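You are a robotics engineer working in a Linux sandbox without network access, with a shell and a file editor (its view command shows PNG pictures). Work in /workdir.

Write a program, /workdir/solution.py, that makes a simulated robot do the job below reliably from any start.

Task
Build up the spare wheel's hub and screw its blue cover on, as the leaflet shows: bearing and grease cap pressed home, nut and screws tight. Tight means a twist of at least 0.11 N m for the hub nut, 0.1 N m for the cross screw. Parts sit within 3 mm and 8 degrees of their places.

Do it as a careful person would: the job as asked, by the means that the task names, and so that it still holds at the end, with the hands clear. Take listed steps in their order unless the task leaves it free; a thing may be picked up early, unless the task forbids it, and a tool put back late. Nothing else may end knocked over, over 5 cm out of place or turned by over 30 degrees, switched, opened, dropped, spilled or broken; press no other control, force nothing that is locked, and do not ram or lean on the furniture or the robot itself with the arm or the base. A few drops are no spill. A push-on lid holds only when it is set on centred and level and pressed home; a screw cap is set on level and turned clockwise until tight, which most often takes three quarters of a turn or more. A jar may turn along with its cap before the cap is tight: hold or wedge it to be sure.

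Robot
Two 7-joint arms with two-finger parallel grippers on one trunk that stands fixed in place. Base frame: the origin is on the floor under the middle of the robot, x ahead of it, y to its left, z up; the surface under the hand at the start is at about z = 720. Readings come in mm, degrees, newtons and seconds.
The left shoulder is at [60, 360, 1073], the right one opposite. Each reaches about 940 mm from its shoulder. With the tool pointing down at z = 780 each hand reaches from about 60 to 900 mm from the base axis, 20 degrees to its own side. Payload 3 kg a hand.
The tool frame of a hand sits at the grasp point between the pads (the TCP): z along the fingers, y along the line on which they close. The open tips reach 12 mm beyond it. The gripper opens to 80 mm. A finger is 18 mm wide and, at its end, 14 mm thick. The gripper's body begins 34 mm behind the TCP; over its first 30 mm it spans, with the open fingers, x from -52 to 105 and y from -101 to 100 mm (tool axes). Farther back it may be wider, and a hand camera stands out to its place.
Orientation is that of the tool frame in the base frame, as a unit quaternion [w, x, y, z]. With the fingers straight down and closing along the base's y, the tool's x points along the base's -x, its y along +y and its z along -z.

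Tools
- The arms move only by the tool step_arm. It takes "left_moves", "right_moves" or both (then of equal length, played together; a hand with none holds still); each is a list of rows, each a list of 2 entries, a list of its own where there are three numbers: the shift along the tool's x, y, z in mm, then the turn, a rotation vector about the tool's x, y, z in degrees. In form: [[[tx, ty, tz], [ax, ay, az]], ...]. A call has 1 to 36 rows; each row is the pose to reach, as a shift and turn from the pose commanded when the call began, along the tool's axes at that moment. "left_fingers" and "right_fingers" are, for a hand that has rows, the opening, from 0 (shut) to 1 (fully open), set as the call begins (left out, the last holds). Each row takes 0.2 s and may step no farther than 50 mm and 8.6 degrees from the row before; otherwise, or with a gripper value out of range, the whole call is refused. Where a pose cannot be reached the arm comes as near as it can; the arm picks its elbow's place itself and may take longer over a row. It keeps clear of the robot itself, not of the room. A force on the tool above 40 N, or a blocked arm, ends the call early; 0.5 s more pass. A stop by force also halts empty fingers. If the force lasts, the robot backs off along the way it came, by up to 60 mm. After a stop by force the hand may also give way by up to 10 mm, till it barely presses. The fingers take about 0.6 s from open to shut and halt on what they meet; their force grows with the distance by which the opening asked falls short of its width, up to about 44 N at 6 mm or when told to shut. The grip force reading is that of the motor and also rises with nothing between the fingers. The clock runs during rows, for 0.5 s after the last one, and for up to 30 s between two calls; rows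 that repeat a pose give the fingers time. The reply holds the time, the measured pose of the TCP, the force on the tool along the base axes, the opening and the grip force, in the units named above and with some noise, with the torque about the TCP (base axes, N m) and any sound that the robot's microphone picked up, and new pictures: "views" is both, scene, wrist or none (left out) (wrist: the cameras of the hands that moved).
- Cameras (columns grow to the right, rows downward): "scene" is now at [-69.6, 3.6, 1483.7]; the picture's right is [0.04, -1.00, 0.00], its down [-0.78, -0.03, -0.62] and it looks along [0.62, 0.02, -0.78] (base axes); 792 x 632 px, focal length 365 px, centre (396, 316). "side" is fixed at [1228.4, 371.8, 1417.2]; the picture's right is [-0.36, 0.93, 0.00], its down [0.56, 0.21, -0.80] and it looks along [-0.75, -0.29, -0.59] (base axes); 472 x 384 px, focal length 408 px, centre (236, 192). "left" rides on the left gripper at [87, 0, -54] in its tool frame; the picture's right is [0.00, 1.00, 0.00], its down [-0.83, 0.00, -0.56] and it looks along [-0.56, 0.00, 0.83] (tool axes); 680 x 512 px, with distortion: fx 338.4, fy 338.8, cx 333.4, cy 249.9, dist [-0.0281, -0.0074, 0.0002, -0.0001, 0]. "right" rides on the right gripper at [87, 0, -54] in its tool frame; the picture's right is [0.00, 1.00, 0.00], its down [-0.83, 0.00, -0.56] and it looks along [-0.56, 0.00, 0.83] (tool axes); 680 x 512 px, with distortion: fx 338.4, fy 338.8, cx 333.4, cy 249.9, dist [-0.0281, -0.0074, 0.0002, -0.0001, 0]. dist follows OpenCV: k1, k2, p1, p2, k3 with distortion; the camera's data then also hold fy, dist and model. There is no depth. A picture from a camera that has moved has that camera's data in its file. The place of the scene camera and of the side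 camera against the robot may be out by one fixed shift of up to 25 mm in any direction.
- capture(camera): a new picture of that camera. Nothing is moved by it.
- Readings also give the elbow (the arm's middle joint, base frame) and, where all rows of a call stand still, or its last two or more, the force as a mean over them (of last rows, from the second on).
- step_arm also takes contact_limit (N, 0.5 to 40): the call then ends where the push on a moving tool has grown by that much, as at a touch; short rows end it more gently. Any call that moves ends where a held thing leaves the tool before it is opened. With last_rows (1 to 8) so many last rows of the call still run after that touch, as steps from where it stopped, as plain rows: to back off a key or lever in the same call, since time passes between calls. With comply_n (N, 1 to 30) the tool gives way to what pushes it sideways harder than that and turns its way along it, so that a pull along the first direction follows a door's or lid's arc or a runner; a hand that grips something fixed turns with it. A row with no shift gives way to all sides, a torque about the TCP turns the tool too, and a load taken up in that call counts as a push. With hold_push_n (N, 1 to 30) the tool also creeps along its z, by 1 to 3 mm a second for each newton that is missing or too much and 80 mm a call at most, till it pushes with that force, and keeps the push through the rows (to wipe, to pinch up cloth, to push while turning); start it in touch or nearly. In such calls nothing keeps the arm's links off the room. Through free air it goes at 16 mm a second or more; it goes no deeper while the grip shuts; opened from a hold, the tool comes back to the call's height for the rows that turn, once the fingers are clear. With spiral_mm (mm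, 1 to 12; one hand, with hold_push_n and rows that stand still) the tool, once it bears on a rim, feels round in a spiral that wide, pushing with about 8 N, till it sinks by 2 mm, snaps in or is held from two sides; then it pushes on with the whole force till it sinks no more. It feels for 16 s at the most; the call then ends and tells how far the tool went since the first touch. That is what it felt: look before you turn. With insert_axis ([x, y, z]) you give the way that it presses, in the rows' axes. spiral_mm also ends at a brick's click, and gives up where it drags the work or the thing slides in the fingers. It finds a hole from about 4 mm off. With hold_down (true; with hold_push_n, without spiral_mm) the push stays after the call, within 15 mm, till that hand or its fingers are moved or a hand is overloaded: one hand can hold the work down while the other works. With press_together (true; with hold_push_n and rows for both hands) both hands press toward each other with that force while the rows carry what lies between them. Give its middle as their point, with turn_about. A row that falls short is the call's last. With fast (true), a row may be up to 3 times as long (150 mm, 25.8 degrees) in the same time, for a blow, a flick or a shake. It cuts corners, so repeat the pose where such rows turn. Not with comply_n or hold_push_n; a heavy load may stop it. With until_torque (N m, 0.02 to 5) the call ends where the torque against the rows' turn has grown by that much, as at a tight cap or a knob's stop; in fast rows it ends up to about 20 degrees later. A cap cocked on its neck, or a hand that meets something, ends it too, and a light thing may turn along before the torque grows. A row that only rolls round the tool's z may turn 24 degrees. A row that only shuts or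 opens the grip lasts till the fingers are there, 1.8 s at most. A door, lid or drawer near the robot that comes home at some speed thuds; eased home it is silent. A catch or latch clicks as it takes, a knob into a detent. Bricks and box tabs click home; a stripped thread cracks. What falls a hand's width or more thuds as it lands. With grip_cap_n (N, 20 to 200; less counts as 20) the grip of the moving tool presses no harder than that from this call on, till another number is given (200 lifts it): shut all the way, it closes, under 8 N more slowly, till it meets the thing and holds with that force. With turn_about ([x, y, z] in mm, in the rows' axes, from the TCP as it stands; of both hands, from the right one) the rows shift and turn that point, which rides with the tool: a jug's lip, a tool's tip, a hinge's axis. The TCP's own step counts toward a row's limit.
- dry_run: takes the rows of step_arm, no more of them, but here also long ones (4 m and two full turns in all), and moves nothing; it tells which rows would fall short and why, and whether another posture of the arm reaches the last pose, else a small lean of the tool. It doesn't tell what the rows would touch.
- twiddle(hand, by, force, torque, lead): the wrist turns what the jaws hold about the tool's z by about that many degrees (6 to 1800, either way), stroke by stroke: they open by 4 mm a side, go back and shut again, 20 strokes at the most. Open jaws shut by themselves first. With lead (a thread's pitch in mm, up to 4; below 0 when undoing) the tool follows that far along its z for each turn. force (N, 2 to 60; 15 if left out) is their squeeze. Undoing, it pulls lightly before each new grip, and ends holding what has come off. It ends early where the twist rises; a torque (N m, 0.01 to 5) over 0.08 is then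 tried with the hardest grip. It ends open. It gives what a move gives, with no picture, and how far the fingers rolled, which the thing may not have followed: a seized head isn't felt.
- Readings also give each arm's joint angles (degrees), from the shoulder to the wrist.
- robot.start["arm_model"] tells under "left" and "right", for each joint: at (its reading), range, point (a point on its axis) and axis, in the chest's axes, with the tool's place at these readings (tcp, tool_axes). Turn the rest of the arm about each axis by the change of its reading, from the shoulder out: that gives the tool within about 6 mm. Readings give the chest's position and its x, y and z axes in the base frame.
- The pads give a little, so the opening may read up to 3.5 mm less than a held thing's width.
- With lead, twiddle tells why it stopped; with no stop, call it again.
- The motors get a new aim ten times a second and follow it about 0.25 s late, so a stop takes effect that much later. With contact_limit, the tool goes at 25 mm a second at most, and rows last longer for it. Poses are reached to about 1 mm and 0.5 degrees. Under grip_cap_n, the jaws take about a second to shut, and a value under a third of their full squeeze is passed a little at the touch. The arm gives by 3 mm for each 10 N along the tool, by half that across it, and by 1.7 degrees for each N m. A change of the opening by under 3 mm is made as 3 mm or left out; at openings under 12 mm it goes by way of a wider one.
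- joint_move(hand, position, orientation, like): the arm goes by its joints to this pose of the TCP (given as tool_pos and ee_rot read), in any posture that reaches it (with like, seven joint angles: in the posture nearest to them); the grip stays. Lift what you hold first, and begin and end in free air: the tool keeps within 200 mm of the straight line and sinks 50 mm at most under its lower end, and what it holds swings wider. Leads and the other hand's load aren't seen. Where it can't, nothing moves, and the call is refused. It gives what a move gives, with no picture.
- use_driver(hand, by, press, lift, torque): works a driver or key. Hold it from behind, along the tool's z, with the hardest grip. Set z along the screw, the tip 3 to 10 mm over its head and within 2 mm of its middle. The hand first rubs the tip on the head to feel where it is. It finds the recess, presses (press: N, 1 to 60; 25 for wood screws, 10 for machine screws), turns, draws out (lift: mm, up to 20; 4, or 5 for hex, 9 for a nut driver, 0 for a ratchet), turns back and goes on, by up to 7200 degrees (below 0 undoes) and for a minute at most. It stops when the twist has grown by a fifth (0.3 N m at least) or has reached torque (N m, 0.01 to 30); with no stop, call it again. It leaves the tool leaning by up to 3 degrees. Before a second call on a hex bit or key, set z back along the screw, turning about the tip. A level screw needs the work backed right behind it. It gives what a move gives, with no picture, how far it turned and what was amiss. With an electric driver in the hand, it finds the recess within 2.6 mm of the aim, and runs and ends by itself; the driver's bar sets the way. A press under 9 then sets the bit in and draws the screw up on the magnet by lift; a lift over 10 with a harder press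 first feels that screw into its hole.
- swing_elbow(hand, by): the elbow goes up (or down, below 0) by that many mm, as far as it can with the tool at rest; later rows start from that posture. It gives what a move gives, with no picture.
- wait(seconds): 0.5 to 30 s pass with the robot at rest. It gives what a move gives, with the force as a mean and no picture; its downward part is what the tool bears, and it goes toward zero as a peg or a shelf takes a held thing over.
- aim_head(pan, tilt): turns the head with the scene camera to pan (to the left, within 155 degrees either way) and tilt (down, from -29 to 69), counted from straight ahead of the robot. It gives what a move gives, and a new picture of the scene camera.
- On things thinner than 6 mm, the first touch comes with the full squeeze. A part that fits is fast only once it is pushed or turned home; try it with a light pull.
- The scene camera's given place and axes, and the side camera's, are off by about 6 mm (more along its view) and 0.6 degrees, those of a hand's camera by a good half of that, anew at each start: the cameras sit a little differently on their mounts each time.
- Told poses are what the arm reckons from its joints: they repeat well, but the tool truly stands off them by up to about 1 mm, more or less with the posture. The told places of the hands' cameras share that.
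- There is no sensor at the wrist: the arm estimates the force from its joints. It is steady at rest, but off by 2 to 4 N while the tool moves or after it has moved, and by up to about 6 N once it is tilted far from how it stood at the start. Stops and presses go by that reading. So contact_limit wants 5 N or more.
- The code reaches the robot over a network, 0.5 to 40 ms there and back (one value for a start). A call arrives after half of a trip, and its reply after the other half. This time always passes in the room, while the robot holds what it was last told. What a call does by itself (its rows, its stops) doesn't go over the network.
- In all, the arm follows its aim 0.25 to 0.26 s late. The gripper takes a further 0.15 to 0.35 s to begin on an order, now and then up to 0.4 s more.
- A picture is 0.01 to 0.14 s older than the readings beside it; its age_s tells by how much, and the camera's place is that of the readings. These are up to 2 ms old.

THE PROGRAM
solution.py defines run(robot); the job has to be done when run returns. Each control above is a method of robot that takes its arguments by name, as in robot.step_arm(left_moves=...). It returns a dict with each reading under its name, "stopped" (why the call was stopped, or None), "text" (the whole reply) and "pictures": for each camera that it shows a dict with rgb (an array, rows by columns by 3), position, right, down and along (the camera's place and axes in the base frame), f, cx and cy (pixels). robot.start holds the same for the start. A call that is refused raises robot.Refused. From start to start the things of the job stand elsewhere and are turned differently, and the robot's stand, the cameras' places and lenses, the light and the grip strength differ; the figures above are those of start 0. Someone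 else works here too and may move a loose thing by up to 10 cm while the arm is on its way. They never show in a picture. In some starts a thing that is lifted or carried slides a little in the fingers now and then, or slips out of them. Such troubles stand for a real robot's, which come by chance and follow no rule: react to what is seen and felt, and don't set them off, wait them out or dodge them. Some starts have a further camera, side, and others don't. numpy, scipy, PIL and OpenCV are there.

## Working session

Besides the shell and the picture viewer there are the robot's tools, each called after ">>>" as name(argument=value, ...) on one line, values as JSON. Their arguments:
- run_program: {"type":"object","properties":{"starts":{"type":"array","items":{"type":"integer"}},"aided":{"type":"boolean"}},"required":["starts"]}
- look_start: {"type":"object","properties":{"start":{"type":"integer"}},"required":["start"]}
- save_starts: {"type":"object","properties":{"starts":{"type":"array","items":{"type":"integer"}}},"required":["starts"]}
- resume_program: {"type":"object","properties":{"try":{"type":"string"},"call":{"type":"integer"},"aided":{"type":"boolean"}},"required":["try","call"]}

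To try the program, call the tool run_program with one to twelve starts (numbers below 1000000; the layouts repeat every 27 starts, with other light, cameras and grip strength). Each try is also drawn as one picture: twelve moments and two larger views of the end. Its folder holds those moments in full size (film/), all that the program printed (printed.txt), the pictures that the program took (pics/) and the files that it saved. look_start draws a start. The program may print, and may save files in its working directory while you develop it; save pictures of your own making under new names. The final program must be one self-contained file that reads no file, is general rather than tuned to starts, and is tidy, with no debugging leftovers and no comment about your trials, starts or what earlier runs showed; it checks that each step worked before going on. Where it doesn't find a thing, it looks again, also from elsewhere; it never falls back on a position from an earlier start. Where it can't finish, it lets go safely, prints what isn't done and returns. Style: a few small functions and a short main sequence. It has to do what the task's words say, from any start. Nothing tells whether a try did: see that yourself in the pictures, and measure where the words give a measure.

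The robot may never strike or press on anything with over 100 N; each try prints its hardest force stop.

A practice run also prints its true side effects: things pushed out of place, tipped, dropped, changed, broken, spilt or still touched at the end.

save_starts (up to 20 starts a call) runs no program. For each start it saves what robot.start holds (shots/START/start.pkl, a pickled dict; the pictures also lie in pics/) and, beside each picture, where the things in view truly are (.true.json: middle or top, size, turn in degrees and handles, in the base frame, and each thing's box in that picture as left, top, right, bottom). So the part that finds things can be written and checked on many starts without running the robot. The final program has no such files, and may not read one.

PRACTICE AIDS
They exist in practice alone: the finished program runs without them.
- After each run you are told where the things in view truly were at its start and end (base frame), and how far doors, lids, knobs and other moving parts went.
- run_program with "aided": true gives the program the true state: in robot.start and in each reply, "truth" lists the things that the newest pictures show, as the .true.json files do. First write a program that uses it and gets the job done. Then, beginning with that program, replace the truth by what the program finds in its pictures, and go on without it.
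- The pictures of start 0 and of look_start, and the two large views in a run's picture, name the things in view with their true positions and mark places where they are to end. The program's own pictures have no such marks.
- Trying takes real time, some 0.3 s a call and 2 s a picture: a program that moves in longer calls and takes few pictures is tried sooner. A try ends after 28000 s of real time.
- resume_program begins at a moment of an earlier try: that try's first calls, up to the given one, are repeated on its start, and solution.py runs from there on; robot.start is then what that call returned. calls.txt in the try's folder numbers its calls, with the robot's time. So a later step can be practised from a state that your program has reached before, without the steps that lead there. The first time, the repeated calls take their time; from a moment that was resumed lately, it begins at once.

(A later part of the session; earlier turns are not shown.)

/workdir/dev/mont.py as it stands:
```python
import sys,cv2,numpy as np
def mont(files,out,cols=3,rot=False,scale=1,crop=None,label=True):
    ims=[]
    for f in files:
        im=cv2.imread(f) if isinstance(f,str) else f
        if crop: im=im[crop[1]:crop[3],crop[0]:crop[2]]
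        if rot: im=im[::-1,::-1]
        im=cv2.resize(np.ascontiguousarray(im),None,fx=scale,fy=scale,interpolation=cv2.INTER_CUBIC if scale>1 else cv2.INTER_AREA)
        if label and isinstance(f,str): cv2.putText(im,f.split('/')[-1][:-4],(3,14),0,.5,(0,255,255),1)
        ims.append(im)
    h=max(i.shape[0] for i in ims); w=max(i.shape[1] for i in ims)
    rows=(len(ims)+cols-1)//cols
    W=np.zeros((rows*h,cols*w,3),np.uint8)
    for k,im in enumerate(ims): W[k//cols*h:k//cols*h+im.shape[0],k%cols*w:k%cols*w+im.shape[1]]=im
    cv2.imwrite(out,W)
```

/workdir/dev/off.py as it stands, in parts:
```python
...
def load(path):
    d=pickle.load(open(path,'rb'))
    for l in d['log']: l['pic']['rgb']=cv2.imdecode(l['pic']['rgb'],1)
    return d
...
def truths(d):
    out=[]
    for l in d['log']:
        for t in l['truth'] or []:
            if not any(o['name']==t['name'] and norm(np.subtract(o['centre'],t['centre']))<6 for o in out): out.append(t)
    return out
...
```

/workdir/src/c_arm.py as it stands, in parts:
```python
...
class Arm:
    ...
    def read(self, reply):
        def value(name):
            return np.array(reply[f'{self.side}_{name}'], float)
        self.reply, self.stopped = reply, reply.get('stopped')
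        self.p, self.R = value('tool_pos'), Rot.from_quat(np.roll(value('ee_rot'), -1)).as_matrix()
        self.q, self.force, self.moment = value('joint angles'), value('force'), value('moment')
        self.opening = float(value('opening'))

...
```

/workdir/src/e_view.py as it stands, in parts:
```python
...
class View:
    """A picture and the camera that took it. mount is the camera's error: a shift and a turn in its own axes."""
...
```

>>> run_program(starts=[1,3,4,6,8,14,17,18,19,20,21,23], aided=true)

```text
start 1: the program ran to its end; ended at 55 s after 42 calls; force stops 0; side effects: none; picture: runs/036_start1/film.png
truly, at the start (base frame, mm): spacer middle [622.0, 405.0, 737.0], turned -90.0 degrees; dust seal middle [646.0, 473.0, 735.0], turned -31.0 degrees; axle washer middle [562.0, 345.0, 743.0], turned -90.0 degrees; rubber bush middle [491.0, 503.0, 737.0], turned 35.0 degrees; rubber bush middle [379.0, 534.0, 725.0], turned -73.0 degrees; rubber bush middle [522.0, 307.0, 737.0], turned -91.0 degrees; rubber bush middle [719.0, 329.0, 725.0], turned 108.0 degrees; blue cover middle [452.0, -300.0, 772.0], turned -90.0 degrees; ball bearing middle [623.0, 317.0, 737.0], turned 79.0 degrees; hub nut middle [562.0, 405.0, 737.0], turned -90.0 degrees; grease cap middle [397.0, 433.0, 751.0], turned 9.0 degrees; cross screw middle [523.0, 473.0, 736.0], turned -157.0 degrees; cross screw middle [568.0, 537.0, 731.0], turned 61.0 degrees; cross screw middle [432.0, 386.0, 743.0], turned -90.0 degrees; cross screw middle [432.0, 339.0, 743.0], turned -90.0 degrees; spare wheel middle [437.0, 65.0, 779.0], turned -90.0 degrees
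truly, at the end (base frame, mm): spacer middle [622.0, 405.0, 737.0], turned -90.0 degrees; dust seal middle [646.0, 473.0, 735.0], turned -31.0 degrees; axle washer middle [562.0, 345.0, 743.0], turned -90.0 degrees; rubber bush middle [491.0, 503.0, 737.0], turned 35.0 degrees; rubber bush middle [379.0, 534.0, 725.0], turned -73.0 degrees; rubber bush middle [522.0, 307.0, 737.0], turned -91.0 degrees; rubber bush middle [719.0, 329.0, 725.0], turned 108.0 degrees; blue cover middle [452.0, -300.0, 772.0], turned -90.0 degrees; ball bearing middle [623.0, 317.0, 737.0], turned 79.0 degrees; hub nut middle [562.0, 405.0, 737.0], turned -90.0 degrees; grease cap middle [397.0, 433.0, 751.0], turned 9.0 degrees; cross screw middle [523.0, 473.0, 736.0], turned -157.0 degrees; cross screw middle [568.0, 537.0, 731.0], turned 61.0 degrees; cross screw middle [432.0, 386.0, 743.0], turned -90.0 degrees; cross screwdriver middle [337.0, 390.0, 747.0], turned 90.0 degrees; spare wheel middle [437.0, 65.0, 779.0], turned -90.0 degrees
[437.31  64.71   0.53] [436.96  64.81   0.72] 0.55 0.02

start 3: the program ran to its end; ended at 50 s after 40 calls; force stops 0; side effects: none; picture: runs/036_start3/film.png
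truly, at the start (base frame, mm): spacer middle [774.0, 422.0, 725.0], turned 54.0 degrees; dust seal middle [497.0, 580.0, 732.0], turned 32.0 degrees; axle washer middle [612.0, 395.0, 743.0], turned -90.0 degrees; rubber bush middle [677.0, 568.0, 737.0], turned -50.0 degrees; rubber bush middle [619.0, 498.0, 737.0], turned 73.0 degrees; rubber bush middle [771.0, 363.0, 725.0], turned -87.0 degrees; rubber bush middle [611.0, 438.0, 737.0], turned 46.0 degrees; blue cover middle [502.0, -250.0, 772.0], turned -90.0 degrees; ball bearing middle [685.0, 414.0, 737.0], turned -36.0 degrees; hub nut middle [734.0, 414.0, 725.0], turned -15.0 degrees; grease cap middle [593.0, 565.0, 751.0], turned 16.0 degrees; cross screw middle [401.0, 566.0, 736.0], turned 104.0 degrees; cross screw middle [433.0, 472.0, 736.0], turned 74.0 degrees; cross screw middle [482.0, 436.0, 743.0], turned -90.0 degrees; cross screw middle [482.0, 389.0, 743.0], turned -90.0 degrees; spare wheel middle [487.0, 115.0, 779.0], turned -90.0 degrees
truly, at the end (base frame, mm): spacer middle [774.0, 422.0, 725.0], turned 54.0 degrees; dust seal middle [497.0, 580.0, 732.0], turned 32.0 degrees; axle washer middle [612.0, 395.0, 743.0], turned -90.0 degrees; rubber bush middle [677.0, 568.0, 737.0], turned -50.0 degrees; rubber bush middle [619.0, 498.0, 737.0], turned 73.0 degrees; rubber bush middle [771.0, 363.0, 725.0], turned -87.0 degrees; rubber bush middle [611.0, 438.0, 737.0], turned 46.0 degrees; blue cover middle [502.0, -250.0, 772.0], turned -90.0 degrees; ball bearing middle [685.0, 414.0, 737.0], turned -36.0 degrees; hub nut middle [734.0, 414.0, 725.0], turned -15.0 degrees; grease cap middle [593.0, 565.0, 751.0], turned 16.0 degrees; cross screw middle [401.0, 566.0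, 736.0], turned 104.0 degrees; cross screw middle [433.0, 472.0, 736.0], turned 74.0 degrees; cross screw middle [482.0, 436.0, 743.0], turned -90.0 degrees; cross screwdriver middle [387.0, 440.0, 747.0], turned 90.0 degrees; spare wheel middle [487.0, 115.0, 779.0], turned -90.0 degrees
[486.75 115.53   0.34] [486.72 114.82   2.96] -0.39 -0.36

start 4: the program ran to its end; ended at 54 s after 39 calls; force stops 0; side effects: none; picture: runs/036_start4/film.png
truly, at the start (base frame, mm): spacer middle [792.0, 399.0, 725.0], turned -159.0 degrees; dust seal middle [773.0, 460.0, 732.0], turned 166.0 degrees; axle washer middle [662.0, 345.0, 743.0], turned -90.0 degrees; rubber bush middle [674.0, 533.0, 725.0], turned -135.0 degrees; rubber bush middle [511.0, 451.0, 737.0], turned -127.0 degrees; rubber bush middle [587.0, 386.0, 737.0], turned -90.0 degrees; rubber bush middle [664.0, 403.0, 737.0], turned -69.0 degrees; blue cover middle [552.0, -300.0, 772.0], turned -90.0 degrees; ball bearing middle [722.0, 345.0, 737.0], turned -90.0 degrees; hub nut middle [816.0, 394.0, 725.0], turned 120.0 degrees; grease cap middle [665.0, 464.0, 751.0], turned 53.0 degrees; cross screw middle [525.0, 529.0, 730.0], turned 71.0 degrees; cross screw middle [539.0, 531.0, 724.0], turned 95.0 degrees; cross screw middle [483.0, 403.0, 736.0], turned -177.0 degrees; cross screw middle [532.0, 339.0, 743.0], turned -90.0 degrees; spare wheel middle [537.0, 65.0, 779.0], turned -90.0 degrees
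truly, at the end (base frame, mm): spacer middle [792.0, 399.0, 725.0], turned -159.0 degrees; dust seal middle [773.0, 460.0, 732.0], turned 166.0 degrees; axle washer middle [662.0, 345.0, 743.0], turned -90.0 degrees; rubber bush middle [674.0, 533.0, 725.0], turned -135.0 degrees; rubber bush middle [511.0, 451.0, 737.0], turned -127.0 degrees; rubber bush middle [587.0, 386.0, 737.0], turned -90.0 degrees; rubber bush middle [664.0, 403.0, 737.0], turned -69.0 degrees; blue cover middle [552.0, -300.0, 772.0], turned -90.0 degrees; ball bearing middle [722.0, 345.0, 737.0], turned -90.0 degrees; hub nut middle [816.0, 394.0, 725.0], turned 120.0 degrees; grease cap middle [665.0, 464.0, 751.0], turned 53.0 degrees; cross screw middle [525.0, 529.0, 730.0], turned 71.0 degrees; cross screw middle [539.0, 531.0, 724.0], turned 95.0 degrees; cross screw middle [483.0, 403.0, 736.0], turned -177.0 degrees; cross screwdriver middle [437.0, 390.0, 747.0], turned 90.0 degrees; spare wheel middle [537.0, 65.0, 779.0], turned -90.0 degrees
no view 260
[537.33  65.04   1.69] [537.11  64.76   0.53] 0.12 0.86

start 6: the program ran to its end; ended at 56 s after 43 calls; force stops 0; side effects: none; picture: runs/036_start6/film.png
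truly, at the start (base frame, mm): spacer middle [622.0, 313.0, 737.0], turned 132.0 degrees; dust seal middle [439.0, 510.0, 735.0], turned 147.0 degrees; axle washer middle [562.0, 345.0, 743.0], turned -90.0 degrees; rubber bush middle [492.0, 541.0, 728.0], turned -140.0 degrees; rubber bush middle [628.0, 538.0, 728.0], turned 179.0 degrees; rubber bush middle [701.0, 334.0, 728.0], turned -58.0 degrees; rubber bush middle [714.0, 364.0, 725.0], turned 174.0 degrees; blue cover middle [452.0, -300.0, 772.0], turned -90.0 degrees; ball bearing middle [559.0, 408.0, 737.0], turned 178.0 degrees; hub nut middle [720.0, 404.0, 725.0], turned -37.0 degrees; grease cap middle [554.0, 475.0, 751.0], turned -90.0 degrees; cross screw middle [470.0, 447.0, 736.0], turned 103.0 degrees; cross screw middle [375.0, 456.0, 736.0], turned -2.0 degrees; cross screw middle [432.0, 386.0, 743.0], turned -90.0 degrees; cross screw middle [432.0, 339.0, 743.0], turned -90.0 degrees; spare wheel middle [437.0, 65.0, 779.0], turned -90.0 degrees
truly, at the end (base frame, mm): spacer middle [622.0, 313.0, 737.0], turned 132.0 degrees; dust seal middle [439.0, 510.0, 735.0], turned 147.0 degrees; axle washer middle [562.0, 345.0, 743.0], turned -90.0 degrees; rubber bush middle [492.0, 541.0, 728.0], turned -140.0 degrees; rubber bush middle [701.0, 334.0, 728.0], turned -58.0 degrees; rubber bush middle [714.0, 364.0, 725.0], turned 174.0 degrees; blue cover middle [452.0, -300.0, 772.0], turned -90.0 degrees; ball bearing middle [559.0, 408.0, 737.0], turned 178.0 degrees; hub nut middle [720.0, 404.0, 725.0], turned -37.0 degrees; grease cap middle [554.0, 475.0, 751.0], turned -90.0 degrees; cross screw middle [470.0, 447.0, 736.0], turned 103.0 degrees; cross screw middle [375.0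, 456.0, 736.0], turned -2.0 degrees; cross screw middle [432.0, 386.0, 743.0], turned -90.0 degrees; cross screwdriver middle [337.0, 390.0, 747.0], turned 90.0 degrees; spare wheel middle [437.0, 65.0, 779.0], turned -90.0 degrees; wheel board middle [432.0, 45.0, 738.0], turned -90.0 degrees
[437.84  65.71   1.18] [437.77  65.22   1.21] 0.43 -0.06

start 8: the program ran to its end; ended at 54 s after 42 calls; force stops 0; side effects: none; picture: runs/036_start8/film.png
truly, at the start (base frame, mm): spacer middle [676.0, 338.0, 730.0], turned 9.0 degrees; dust seal middle [650.0, 510.0, 735.0], turned -134.0 degrees; axle washer middle [562.0, 345.0, 743.0], turned -90.0 degrees; rubber bush middle [417.0, 500.0, 737.0], turned 171.0 degrees; rubber bush middle [470.0, 466.0, 737.0], turned -29.0 degrees; rubber bush middle [531.0, 404.0, 737.0], turned 163.0 degrees; rubber bush middle [566.0, 403.0, 737.0], turned -61.0 degrees; blue cover middle [452.0, -300.0, 772.0], turned -90.0 degrees; ball bearing middle [726.0, 392.0, 725.0], turned -2.0 degrees; hub nut middle [657.0, 393.0, 737.0], turned 180.0 degrees; grease cap middle [554.0, 475.0, 751.0], turned -90.0 degrees; cross screw middle [425.0, 533.0, 724.0], turned 123.0 degrees; cross screw middle [484.0, 423.0, 736.0], turned -179.0 degrees; cross screw middle [432.0, 386.0, 743.0], turned -90.0 degrees; cross screw middle [374.0, 403.0, 736.0], turned 48.0 degrees; spare wheel middle [437.0, 65.0, 779.0], turned -90.0 degrees
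truly, at the end (base frame, mm): spacer middle [676.0, 338.0, 730.0], turned 9.0 degrees; dust seal middle [650.0, 510.0, 735.0], turned -134.0 degrees; axle washer middle [562.0, 345.0, 743.0], turned -90.0 degrees; rubber bush middle [417.0, 500.0, 737.0], turned 171.0 degrees; rubber bush middle [470.0, 466.0, 737.0], turned -29.0 degrees; rubber bush middle [531.0, 404.0, 737.0], turned 163.0 degrees; rubber bush middle [566.0, 403.0, 737.0], turned -61.0 degrees; blue cover middle [452.0, -300.0, 772.0], turned -90.0 degrees; ball bearing middle [726.0, 392.0, 725.0], turned -2.0 degrees; hub nut middle [657.0, 393.0, 737.0], turned 180.0 degrees; grease cap middle [554.0, 475.0, 751.0], turned -90.0 degrees; cross screw middle [425.0, 533.0, 724.0], turned 123.0 degrees; cross screw middle [484.0, 423.0, 736.0], turned -179.0 degrees; cross screw middle [432.0, 386.0, 743.0], turned -90.0 degrees; cross screw middle [374.0, 403.0, 736.0], turned 48.0 degrees; cross screwdriver middle [337.0, 390.0, 747.0], turned 90.0 degrees
[435.29  64.94  -0.32] [437.09  65.08   1.43] -0.30 -0.47

start 14: the program ran to its end; ended at 53 s after 39 calls; force stops 0; side effects: none; picture: runs/036_start14/film.png
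truly, at the start (base frame, mm): spacer middle [742.0, 393.0, 737.0], turned -170.0 degrees; dust seal middle [735.0, 451.0, 735.0], turned -163.0 degrees; axle washer middle [662.0, 345.0, 743.0], turned -90.0 degrees; rubber bush middle [503.0, 479.0, 737.0], turned -78.0 degrees; rubber bush middle [552.0, 440.0, 737.0], turned -98.0 degrees; rubber bush middle [671.0, 306.0, 737.0], turned 147.0 degrees; rubber bush middle [615.0, 409.0, 737.0], turned 92.0 degrees; blue cover middle [552.0, -300.0, 772.0], turned -90.0 degrees; ball bearing middle [740.0, 326.0, 737.0], turned -90.0 degrees; hub nut middle [662.0, 405.0, 737.0], turned -90.0 degrees; grease cap middle [648.0, 523.0, 751.0], turned -24.0 degrees; cross screw middle [530.0, 531.0, 730.0], turned 112.0 degrees; cross screw middle [499.0, 413.0, 736.0], turned 36.0 degrees; cross screw middle [532.0, 386.0, 743.0], turned -90.0 degrees; cross screw middle [574.0, 409.0, 736.0], turned 113.0 degrees; spare wheel middle [537.0, 65.0, 779.0], turned -90.0 degrees
truly, at the end (base frame, mm): spacer middle [742.0, 393.0, 737.0], turned -170.0 degrees; dust seal middle [735.0, 451.0, 735.0], turned -163.0 degrees; axle washer middle [662.0, 345.0, 743.0], turned -90.0 degrees; rubber bush middle [503.0, 479.0, 737.0], turned -78.0 degrees; rubber bush middle [552.0, 440.0, 737.0], turned -98.0 degrees; rubber bush middle [671.0, 306.0, 737.0], turned 147.0 degrees; rubber bush middle [615.0, 409.0, 737.0], turned 92.0 degrees; blue cover middle [552.0, -300.0, 772.0], turned -90.0 degrees; ball bearing middle [740.0, 326.0, 737.0], turned -90.0 degrees; hub nut middle [662.0, 405.0, 737.0], turned -90.0 degrees; grease cap middle [648.0, 523.0, 751.0], turned -24.0 degrees; cross screw middle [530.0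, 531.0, 730.0], turned 112.0 degrees; cross screw middle [499.0, 413.0, 736.0], turned 36.0 degrees; cross screw middle [532.0, 386.0, 743.0], turned -90.0 degrees; cross screw middle [574.0, 409.0, 736.0], turned 113.0 degrees; cross screwdriver middle [437.0, 390.0, 747.0], turned 90.0 degrees
no view 260
[537.16  64.51   1.39] [537.04  64.46   0.49] -0.11 0.15

start 17: the program ran to its end; ended at 53 s after 42 calls; force stops 0; side effects: none; picture: runs/036_start17/film.png
truly, at the start (base frame, mm): spacer middle [622.0, 405.0, 737.0], turned -90.0 degrees; dust seal middle [645.0, 456.0, 735.0], turned 22.0 degrees; axle washer middle [562.0, 345.0, 743.0], turned -90.0 degrees; rubber bush middle [665.0, 503.0, 737.0], turned -164.0 degrees; rubber bush middle [401.0, 421.0, 737.0], turned 115.0 degrees; rubber bush middle [487.0, 386.0, 737.0], turned -90.0 degrees; rubber bush middle [713.0, 354.0, 725.0], turned -93.0 degrees; blue cover middle [452.0, -300.0, 772.0], turned -90.0 degrees; ball bearing middle [610.0, 326.0, 737.0], turned -63.0 degrees; hub nut middle [701.0, 398.0, 725.0], turned -19.0 degrees; grease cap middle [554.0, 475.0, 751.0], turned -90.0 degrees; cross screw middle [402.0, 493.0, 736.0], turned 163.0 degrees; cross screw middle [446.0, 530.0, 730.0], turned 94.0 degrees; cross screw middle [432.0, 386.0, 743.0], turned -90.0 degrees; cross screw middle [432.0, 339.0, 743.0], turned -90.0 degrees; spare wheel middle [437.0, 65.0, 779.0], turned -90.0 degrees
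truly, at the end (base frame, mm): spacer middle [622.0, 405.0, 737.0], turned -90.0 degrees; dust seal middle [645.0, 456.0, 735.0], turned 22.0 degrees; axle washer middle [562.0, 345.0, 743.0], turned -90.0 degrees; rubber bush middle [665.0, 503.0, 737.0], turned -164.0 degrees; rubber bush middle [401.0, 421.0, 737.0], turned 115.0 degrees; rubber bush middle [487.0, 386.0, 737.0], turned -90.0 degrees; rubber bush middle [713.0, 354.0, 725.0], turned -93.0 degrees; blue cover middle [452.0, -300.0, 772.0], turned -90.0 degrees; ball bearing middle [610.0, 326.0, 737.0], turned -63.0 degrees; hub nut middle [701.0, 398.0, 725.0], turned -19.0 degrees; grease cap middle [554.0, 475.0, 751.0], turned -90.0 degrees; cross screw middle [402.0, 493.0, 736.0], turned 163.0 degrees; cross screw middle [446.0, 530.0, 730.0], turned 94.0 degrees; cross screw middle [432.0, 386.0, 743.0], turned -90.0 degrees; cross screwdriver middle [337.0, 390.0, 747.0], turned 90.0 degrees; spare wheel middle [437.0, 65.0, 779.0], turned -90.0 degrees
[437.83  64.96   0.66] [437.38  64.69   1.58] 0.97 0.13

start 18: the program ran to its end; ended at 51 s after 40 calls; force stops 0; side effects: none; picture: runs/036_start18/film.png
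truly, at the start (base frame, mm): spacer middle [597.0, 440.0, 737.0], turned -116.0 degrees; dust seal middle [701.0, 566.0, 735.0], turned 56.0 degrees; axle washer middle [612.0, 395.0, 743.0], turned -90.0 degrees; rubber bush middle [404.0, 571.0, 737.0], turned -115.0 degrees; rubber bush middle [514.0, 589.0, 728.0], turned -1.0 degrees; rubber bush middle [726.0, 385.0, 725.0], turned -150.0 degrees; rubber bush middle [656.0, 355.0, 737.0], turned 24.0 degrees; blue cover middle [502.0, -250.0, 772.0], turned -90.0 degrees; ball bearing middle [672.0, 395.0, 737.0], turned -90.0 degrees; hub nut middle [772.0, 447.0, 725.0], turned 116.0 degrees; grease cap middle [539.0, 500.0, 751.0], turned -155.0 degrees; cross screw middle [429.0, 477.0, 736.0], turned 18.0 degrees; cross screw middle [725.0, 519.0, 731.0], turned -3.0 degrees; cross screw middle [482.0, 436.0, 743.0], turned -90.0 degrees; cross screw middle [482.0, 389.0, 743.0], turned -90.0 degrees; cross screwdriver middle [387.0, 440.0, 747.0], turned 90.0 degrees
truly, at the end (base frame, mm): spacer middle [597.0, 440.0, 737.0], turned -116.0 degrees; dust seal middle [701.0, 566.0, 735.0], turned 56.0 degrees; axle washer middle [612.0, 395.0, 743.0], turned -90.0 degrees; rubber bush middle [404.0, 571.0, 737.0], turned -115.0 degrees; rubber bush middle [514.0, 589.0, 728.0], turned -1.0 degrees; rubber bush middle [726.0, 385.0, 725.0], turned -150.0 degrees; rubber bush middle [656.0, 355.0, 737.0], turned 24.0 degrees; blue cover middle [502.0, -250.0, 772.0], turned -90.0 degrees; ball bearing middle [672.0, 395.0, 737.0], turned -90.0 degrees; hub nut middle [772.0, 447.0, 725.0], turned 116.0 degrees; grease cap middle [539.0, 500.0, 751.0], turned -155.0 degrees; cross screw middle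 [429.0, 477.0, 736.0], turned 18.0 degrees; cross screw middle [725.0, 519.0, 731.0], turned -3.0 degrees; cross screw middle [482.0, 436.0, 743.0], turned -90.0 degrees; cross screwdriver middle [387.0, 440.0, 747.0], turned 90.0 degrees; spare wheel middle [487.0, 115.0, 779.0], turned -90.0 degrees
[486.61 115.41  -0.68] [486.69 115.66   1.54] -0.27 -0.21

start 19: the program ran to its end; ended at 56 s after 42 calls; force stops 0; side effects: none; picture: runs/036_start19/film.png
truly, at the start (base frame, mm): spacer middle [484.0, 457.0, 737.0], turned -158.0 degrees; dust seal middle [582.0, 515.0, 735.0], turned -59.0 degrees; axle washer middle [562.0, 395.0, 743.0], turned -90.0 degrees; rubber bush middle [388.0, 478.0, 737.0], turned 6.0 degrees; rubber bush middle [363.0, 573.0, 737.0], turned 27.0 degrees; rubber bush middle [718.0, 423.0, 725.0], turned -94.0 degrees; rubber bush middle [660.0, 397.0, 737.0], turned -66.0 degrees; blue cover middle [452.0, -250.0, 772.0], turned -90.0 degrees; ball bearing middle [576.0, 458.0, 737.0], turned 69.0 degrees; hub nut middle [681.0, 465.0, 730.0], turned 105.0 degrees; grease cap middle [488.0, 554.0, 751.0], turned 159.0 degrees; cross screw middle [639.0, 563.0, 736.0], turned 116.0 degrees; cross screw middle [374.0, 529.0, 736.0], turned 154.0 degrees; cross screw middle [432.0, 436.0, 743.0], turned -90.0 degrees; cross screw middle [432.0, 389.0, 743.0], turned -90.0 degrees; spare wheel middle [437.0, 115.0, 779.0], turned -90.0 degrees
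truly, at the end (base frame, mm): spacer middle [484.0, 457.0, 737.0], turned -158.0 degrees; dust seal middle [582.0, 515.0, 735.0], turned -59.0 degrees; axle washer middle [562.0, 395.0, 743.0], turned -90.0 degrees; rubber bush middle [388.0, 478.0, 737.0], turned 6.0 degrees; rubber bush middle [363.0, 573.0, 737.0], turned 27.0 degrees; rubber bush middle [718.0, 423.0, 725.0], turned -94.0 degrees; rubber bush middle [660.0, 397.0, 737.0], turned -66.0 degrees; blue cover middle [452.0, -250.0, 772.0], turned -90.0 degrees; ball bearing middle [576.0, 458.0, 737.0], turned 69.0 degrees; hub nut middle [681.0, 465.0, 730.0], turned 105.0 degrees; grease cap middle [488.0, 554.0, 751.0], turned 159.0 degrees; cross screw middle [374.0, 529.0, 736.0], turned 154.0 degrees; cross screw middle [432.0, 436.0, 743.0], turned -90.0 degrees; cross screwdriver middle [337.0, 440.0, 747.0], turned 90.0 degrees; spare wheel middle [437.0, 115.0, 779.0], turned -90.0 degrees; old engine middle [586.0, -706.0, 852.0], turned -90.0 degrees
[436.79 114.95  -0.97] [436.85 114.62   1.09] 0.53 0.16

start 20: the program ran to its end; ended at 52 s after 39 calls; force stops 0; side effects: none; picture: runs/036_start20/film.png
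truly, at the start (base frame, mm): spacer middle [722.0, 405.0, 737.0], turned -90.0 degrees; dust seal middle [772.0, 528.0, 730.0], turned -178.0 degrees; axle washer middle [662.0, 345.0, 743.0], turned -90.0 degrees; rubber bush middle [724.0, 535.0, 728.0], turned 0.0 degrees; rubber bush middle [485.0, 534.0, 728.0], turned -1.0 degrees; rubber bush middle [820.0, 330.0, 725.0], turned 112.0 degrees; rubber bush middle [658.0, 384.0, 737.0], turned 100.0 degrees; blue cover middle [552.0, -300.0, 772.0], turned -90.0 degrees; ball bearing middle [722.0, 345.0, 737.0], turned -90.0 degrees; hub nut middle [807.0, 401.0, 725.0], turned -28.0 degrees; grease cap middle [725.0, 468.0, 751.0], turned -101.0 degrees; cross screw middle [518.0, 533.0, 724.0], turned 106.0 degrees; cross screw middle [479.0, 420.0, 736.0], turned 73.0 degrees; cross screw middle [532.0, 386.0, 743.0], turned -90.0 degrees; cross screw middle [537.0, 312.0, 736.0], turned -51.0 degrees; spare wheel middle [537.0, 65.0, 779.0], turned -90.0 degrees
truly, at the end (base frame, mm): spacer middle [722.0, 405.0, 737.0], turned -90.0 degrees; dust seal middle [772.0, 528.0, 730.0], turned -178.0 degrees; axle washer middle [662.0, 345.0, 743.0], turned -90.0 degrees; rubber bush middle [724.0, 535.0, 728.0], turned 0.0 degrees; rubber bush middle [485.0, 534.0, 728.0], turned -1.0 degrees; rubber bush middle [820.0, 330.0, 725.0], turned 112.0 degrees; rubber bush middle [658.0, 384.0, 737.0], turned 100.0 degrees; blue cover middle [552.0, -300.0, 772.0], turned -90.0 degrees; ball bearing middle [722.0, 345.0, 737.0], turned -90.0 degrees; hub nut middle [807.0, 401.0, 725.0], turned -28.0 degrees; grease cap middle [725.0, 468.0, 751.0], turned -101.0 degrees; cross screw middle [518.0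, 533.0, 724.0], turned 106.0 degrees; cross screw middle [479.0, 420.0, 736.0], turned 73.0 degrees; cross screw middle [532.0, 386.0, 743.0], turned -90.0 degrees; cross screw middle [537.0, 312.0, 736.0], turned -51.0 degrees; cross screwdriver middle [437.0, 390.0, 747.0], turned 90.0 degrees
no view 260
[538.62  65.63   1.6 ] [537.66  65.01   0.91] -0.27 -0.17

start 21: the program ran to its end; ended at 56 s after 42 calls; force stops 0; side effects: none; picture: runs/036_start21/film.png
truly, at the start (base frame, mm): spacer middle [622.0, 505.0, 737.0], turned -90.0 degrees; dust seal middle [673.0, 567.0, 732.0], turned -72.0 degrees; axle washer middle [562.0, 445.0, 743.0], turned -90.0 degrees; rubber bush middle [532.0, 565.0, 737.0], turned 26.0 degrees; rubber bush middle [503.0, 634.0, 726.0], turned -100.0 degrees; rubber bush middle [647.0, 406.0, 737.0], turned 61.0 degrees; rubber bush middle [685.0, 483.0, 725.0], turned -58.0 degrees; blue cover middle [452.0, -200.0, 772.0], turned -90.0 degrees; ball bearing middle [622.0, 445.0, 737.0], turned -90.0 degrees; hub nut middle [562.0, 505.0, 737.0], turned -90.0 degrees; grease cap middle [589.0, 560.0, 751.0], turned -11.0 degrees; cross screw middle [413.0, 605.0, 736.0], turned 166.0 degrees; cross screw middle [681.0, 521.0, 724.0], turned -8.0 degrees; cross screw middle [432.0, 486.0, 743.0], turned -90.0 degrees; cross screw middle [432.0, 439.0, 743.0], turned -90.0 degrees; spare wheel middle [437.0, 165.0, 779.0], turned -90.0 degrees
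truly, at the end (base frame, mm): spacer middle [622.0, 505.0, 737.0], turned -90.0 degrees; dust seal middle [673.0, 567.0, 732.0], turned -72.0 degrees; axle washer middle [562.0, 445.0, 743.0], turned -90.0 degrees; rubber bush middle [532.0, 565.0, 737.0], turned 26.0 degrees; rubber bush middle [503.0, 634.0, 726.0], turned -100.0 degrees; rubber bush middle [647.0, 406.0, 737.0], turned 61.0 degrees; rubber bush middle [685.0, 483.0, 725.0], turned -58.0 degrees; blue cover middle [452.0, -200.0, 772.0], turned -90.0 degrees; ball bearing middle [622.0, 445.0, 737.0], turned -90.0 degrees; hub nut middle [562.0, 505.0, 737.0], turned -90.0 degrees; grease cap middle [589.0, 560.0, 751.0], turned -11.0 degrees; cross screw middle [413.0, 605.0, 736.0], turned 166.0 degrees; cross screw middle [681.0, 521.0, 724.0], turned -8.0 degrees; cross screw middle [432.0, 486.0, 743.0], turned -90.0 degrees; cross screwdriver middle [337.0, 490.0, 747.0], turned 90.0 degrees; old engine middle [586.0, -656.0, 852.0], turned -90.0 degrees
[437.02 165.82   0.36] [436.6  165.55   1.32] 0.49 -0.05

start 23: the program ran to its end; ended at 51 s after 40 calls; force stops 0; side effects: none; picture: runs/036_start23/film.png
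truly, at the start (base frame, mm): spacer middle [632.0, 449.0, 737.0], turned 169.0 degrees; dust seal middle [672.0, 515.0, 735.0], turned -90.0 degrees; axle washer middle [612.0, 395.0, 743.0], turned -90.0 degrees; rubber bush middle [711.0, 530.0, 737.0], turned 104.0 degrees; rubber bush middle [484.0, 584.0, 728.0], turned 138.0 degrees; rubber bush middle [584.0, 450.0, 737.0], turned -134.0 degrees; rubber bush middle [591.0, 358.0, 737.0], turned 65.0 degrees; blue cover middle [502.0, -250.0, 772.0], turned -90.0 degrees; ball bearing middle [724.0, 408.0, 733.0], turned -81.0 degrees; hub nut middle [774.0, 380.0, 725.0], turned 171.0 degrees; grease cap middle [535.0, 512.0, 751.0], turned -8.0 degrees; cross screw middle [546.0, 582.0, 724.0], turned 124.0 degrees; cross screw middle [604.0, 572.0, 736.0], turned 169.0 degrees; cross screw middle [492.0, 354.0, 736.0], turned -40.0 degrees; cross screw middle [482.0, 389.0, 743.0], turned -90.0 degrees; spare wheel middle [487.0, 115.0, 779.0], turned -90.0 degrees
truly, at the end (base frame, mm): spacer middle [632.0, 449.0, 737.0], turned 169.0 degrees; dust seal middle [672.0, 515.0, 735.0], turned -90.0 degrees; axle washer middle [612.0, 395.0, 743.0], turned -90.0 degrees; rubber bush middle [711.0, 530.0, 737.0], turned 104.0 degrees; rubber bush middle [484.0, 584.0, 728.0], turned 138.0 degrees; rubber bush middle [584.0, 450.0, 737.0], turned -134.0 degrees; rubber bush middle [591.0, 358.0, 737.0], turned 65.0 degrees; blue cover middle [502.0, -250.0, 772.0], turned -90.0 degrees; ball bearing middle [724.0, 408.0, 733.0], turned -81.0 degrees; hub nut middle [774.0, 380.0, 725.0], turned 171.0 degrees; grease cap middle [535.0, 512.0, 751.0], turned -8.0 degrees; cross screw middle [546.0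, 582.0, 724.0], turned 124.0 degrees; cross screw middle [604.0, 572.0, 736.0], turned 169.0 degrees; cross screwdriver middle [387.0, 440.0, 747.0], turned 90.0 degrees; spare wheel middle [487.0, 115.0, 779.0], turned -90.0 degrees; wheel board middle [482.0, 95.0, 738.0], turned -90.0 degrees
[486.73 113.86   0.26] [486.83 113.83   0.49] 0.01 0.32
```

```bash
cd /workdir; cat > dev/t3.py <<'E'
exec(open('/workdir/dev/off.py').read())
d=load('/workdir/runs/036_start4/data.pkl')
mont([l['pic']['rgb'][:,:,::-1]*(.5+.5*View(l['pic'],l['mount'],l['opening']).free[...,None]) for l in d['log'] if l['tag'] in('parts','cover')][:12],'/workdir/v/a.png',cols=4,rot=True,scale=.75)
for t in truths(d): print(t)
E
python dev/t3.py
```

```text
{'name': 'spacer', 'centre': [792.0, 399.0, 725.0], 'size': [20.0, 20.0, 10.0], 'yaw': -159.0, 'tilt': 180, 'foot_top_z': [720.0, 730.0]}
{'name': 'dust seal', 'centre': [773.0, 460.0, 732.0], 'size': [34.0, 34.0, 7.0], 'yaw': 166.0, 'tilt': 35, 'foot_top_z': [718.0, 746.0]}
{'name': 'axle washer', 'centre': [662.0, 345.0, 743.0], 'size': [24.0, 24.0, 2.0], 'yaw': -90.0, 'tilt': 0, 'foot_top_z': [742.0, 744.0]}
{'name': 'rubber bush', 'centre': [674.0, 533.0, 725.0], 'size': [16.0, 16.0, 10.0], 'yaw': -135.0, 'tilt': 180, 'foot_top_z': [720.0, 730.0]}
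{'name': 'rubber bush', 'centre': [511.0, 451.0, 737.0], 'size': [16.0, 16.0, 10.0], 'yaw': -127.0, 'tilt': 0, 'foot_top_z': [732.0, 742.0]}
{'name': 'rubber bush', 'centre': [587.0, 386.0, 737.0], 'size': [16.0, 16.0, 10.0], 'yaw': -90.0, 'tilt': 0, 'foot_top_z': [732.0, 742.0]}
{'name': 'rubber bush', 'centre': [664.0, 403.0, 737.0], 'size': [16.0, 16.0, 10.0], 'yaw': -69.0, 'tilt': 0, 'foot_top_z': [732.0, 742.0]}
{'name': 'blue cover', 'centre': [552.0, -300.0, 772.0], 'size': [264.0, 264.0, 31.0], 'yaw': -90.0, 'tilt': 0, 'foot_top_z': [756.0, 787.0]}
{'name': 'ball bearing', 'centre': [722.0, 345.0, 737.0], 'size': [32.0, 32.0, 10.0], 'yaw': -90.0, 'tilt': 0, 'foot_top_z': [732.0, 742.0]}
{'name': 'hub nut', 'centre': [816.0, 394.0, 725.0], 'size': [19.0, 22.0, 10.0], 'yaw': 120.0, 'tilt': 0, 'foot_top_z': [720.0, 730.0]}
{'name': 'grease cap', 'centre': [665.0, 464.0, 751.0], 'size': [51.0, 51.0, 39.0], 'yaw': 53.0, 'tilt': 0, 'foot_top_z': [732.0, 771.0]}
{'name': 'cross screw', 'centre': [525.0, 529.0, 730.0], 'size': [11.0, 11.0, 22.0], 'yaw': 71.0, 'tilt': 38, 'foot_top_z': [718.0, 742.0]}
{'name': 'cross screw', 'centre': [539.0, 531.0, 724.0], 'size': [11.0, 11.0, 22.0], 'yaw': 95.0, 'tilt': 81, 'foot_top_z': [715.0, 733.0]}
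{'name': 'cross screw', 'centre': [483.0, 403.0, 736.0], 'size': [11.0, 11.0, 22.0], 'yaw': -177.0, 'tilt': 80, 'foot_top_z': [728.0, 744.0]}
{'name': 'cross screw', 'centre': [532.0, 339.0, 743.0], 'size': [11.0, 11.0, 22.0], 'yaw': -90.0, 'tilt': 0, 'foot_top_z': [732.0, 754.0]}
{'name': 'spare wheel', 'centre': [537.0, 65.0, 779.0], 'size': [434.0, 434.0, 94.0], 'yaw': -90.0, 'tilt': 0, 'foot_top_z': [732.0, 826.0]}
{'name': 'cross screwdriver', 'centre': [437.0, 390.0, 747.0], 'size': [204.0, 34.0, 31.0], 'yaw': 90.0, 'tilt': 0, 'foot_top_z': [732.0, 763.0], 'handles': [[437.0, 333.0, 747.0]]}
{'name': 'wheel board', 'centre': [532.0, 45.0, 738.0], 'size': [960.0, 470.0, 36.0], 'yaw': -90.0, 'tilt': 0, 'foot_top_z': [720.0, 756.0]}
{'name': 'leaflet', 'centre': [881.0, 95.0, 853.0], 'size': [420.0, 193.0, 265.0], 'yaw': -89.0, 'tilt': 0, 'foot_top_z': [720.0, 985.0]}
```

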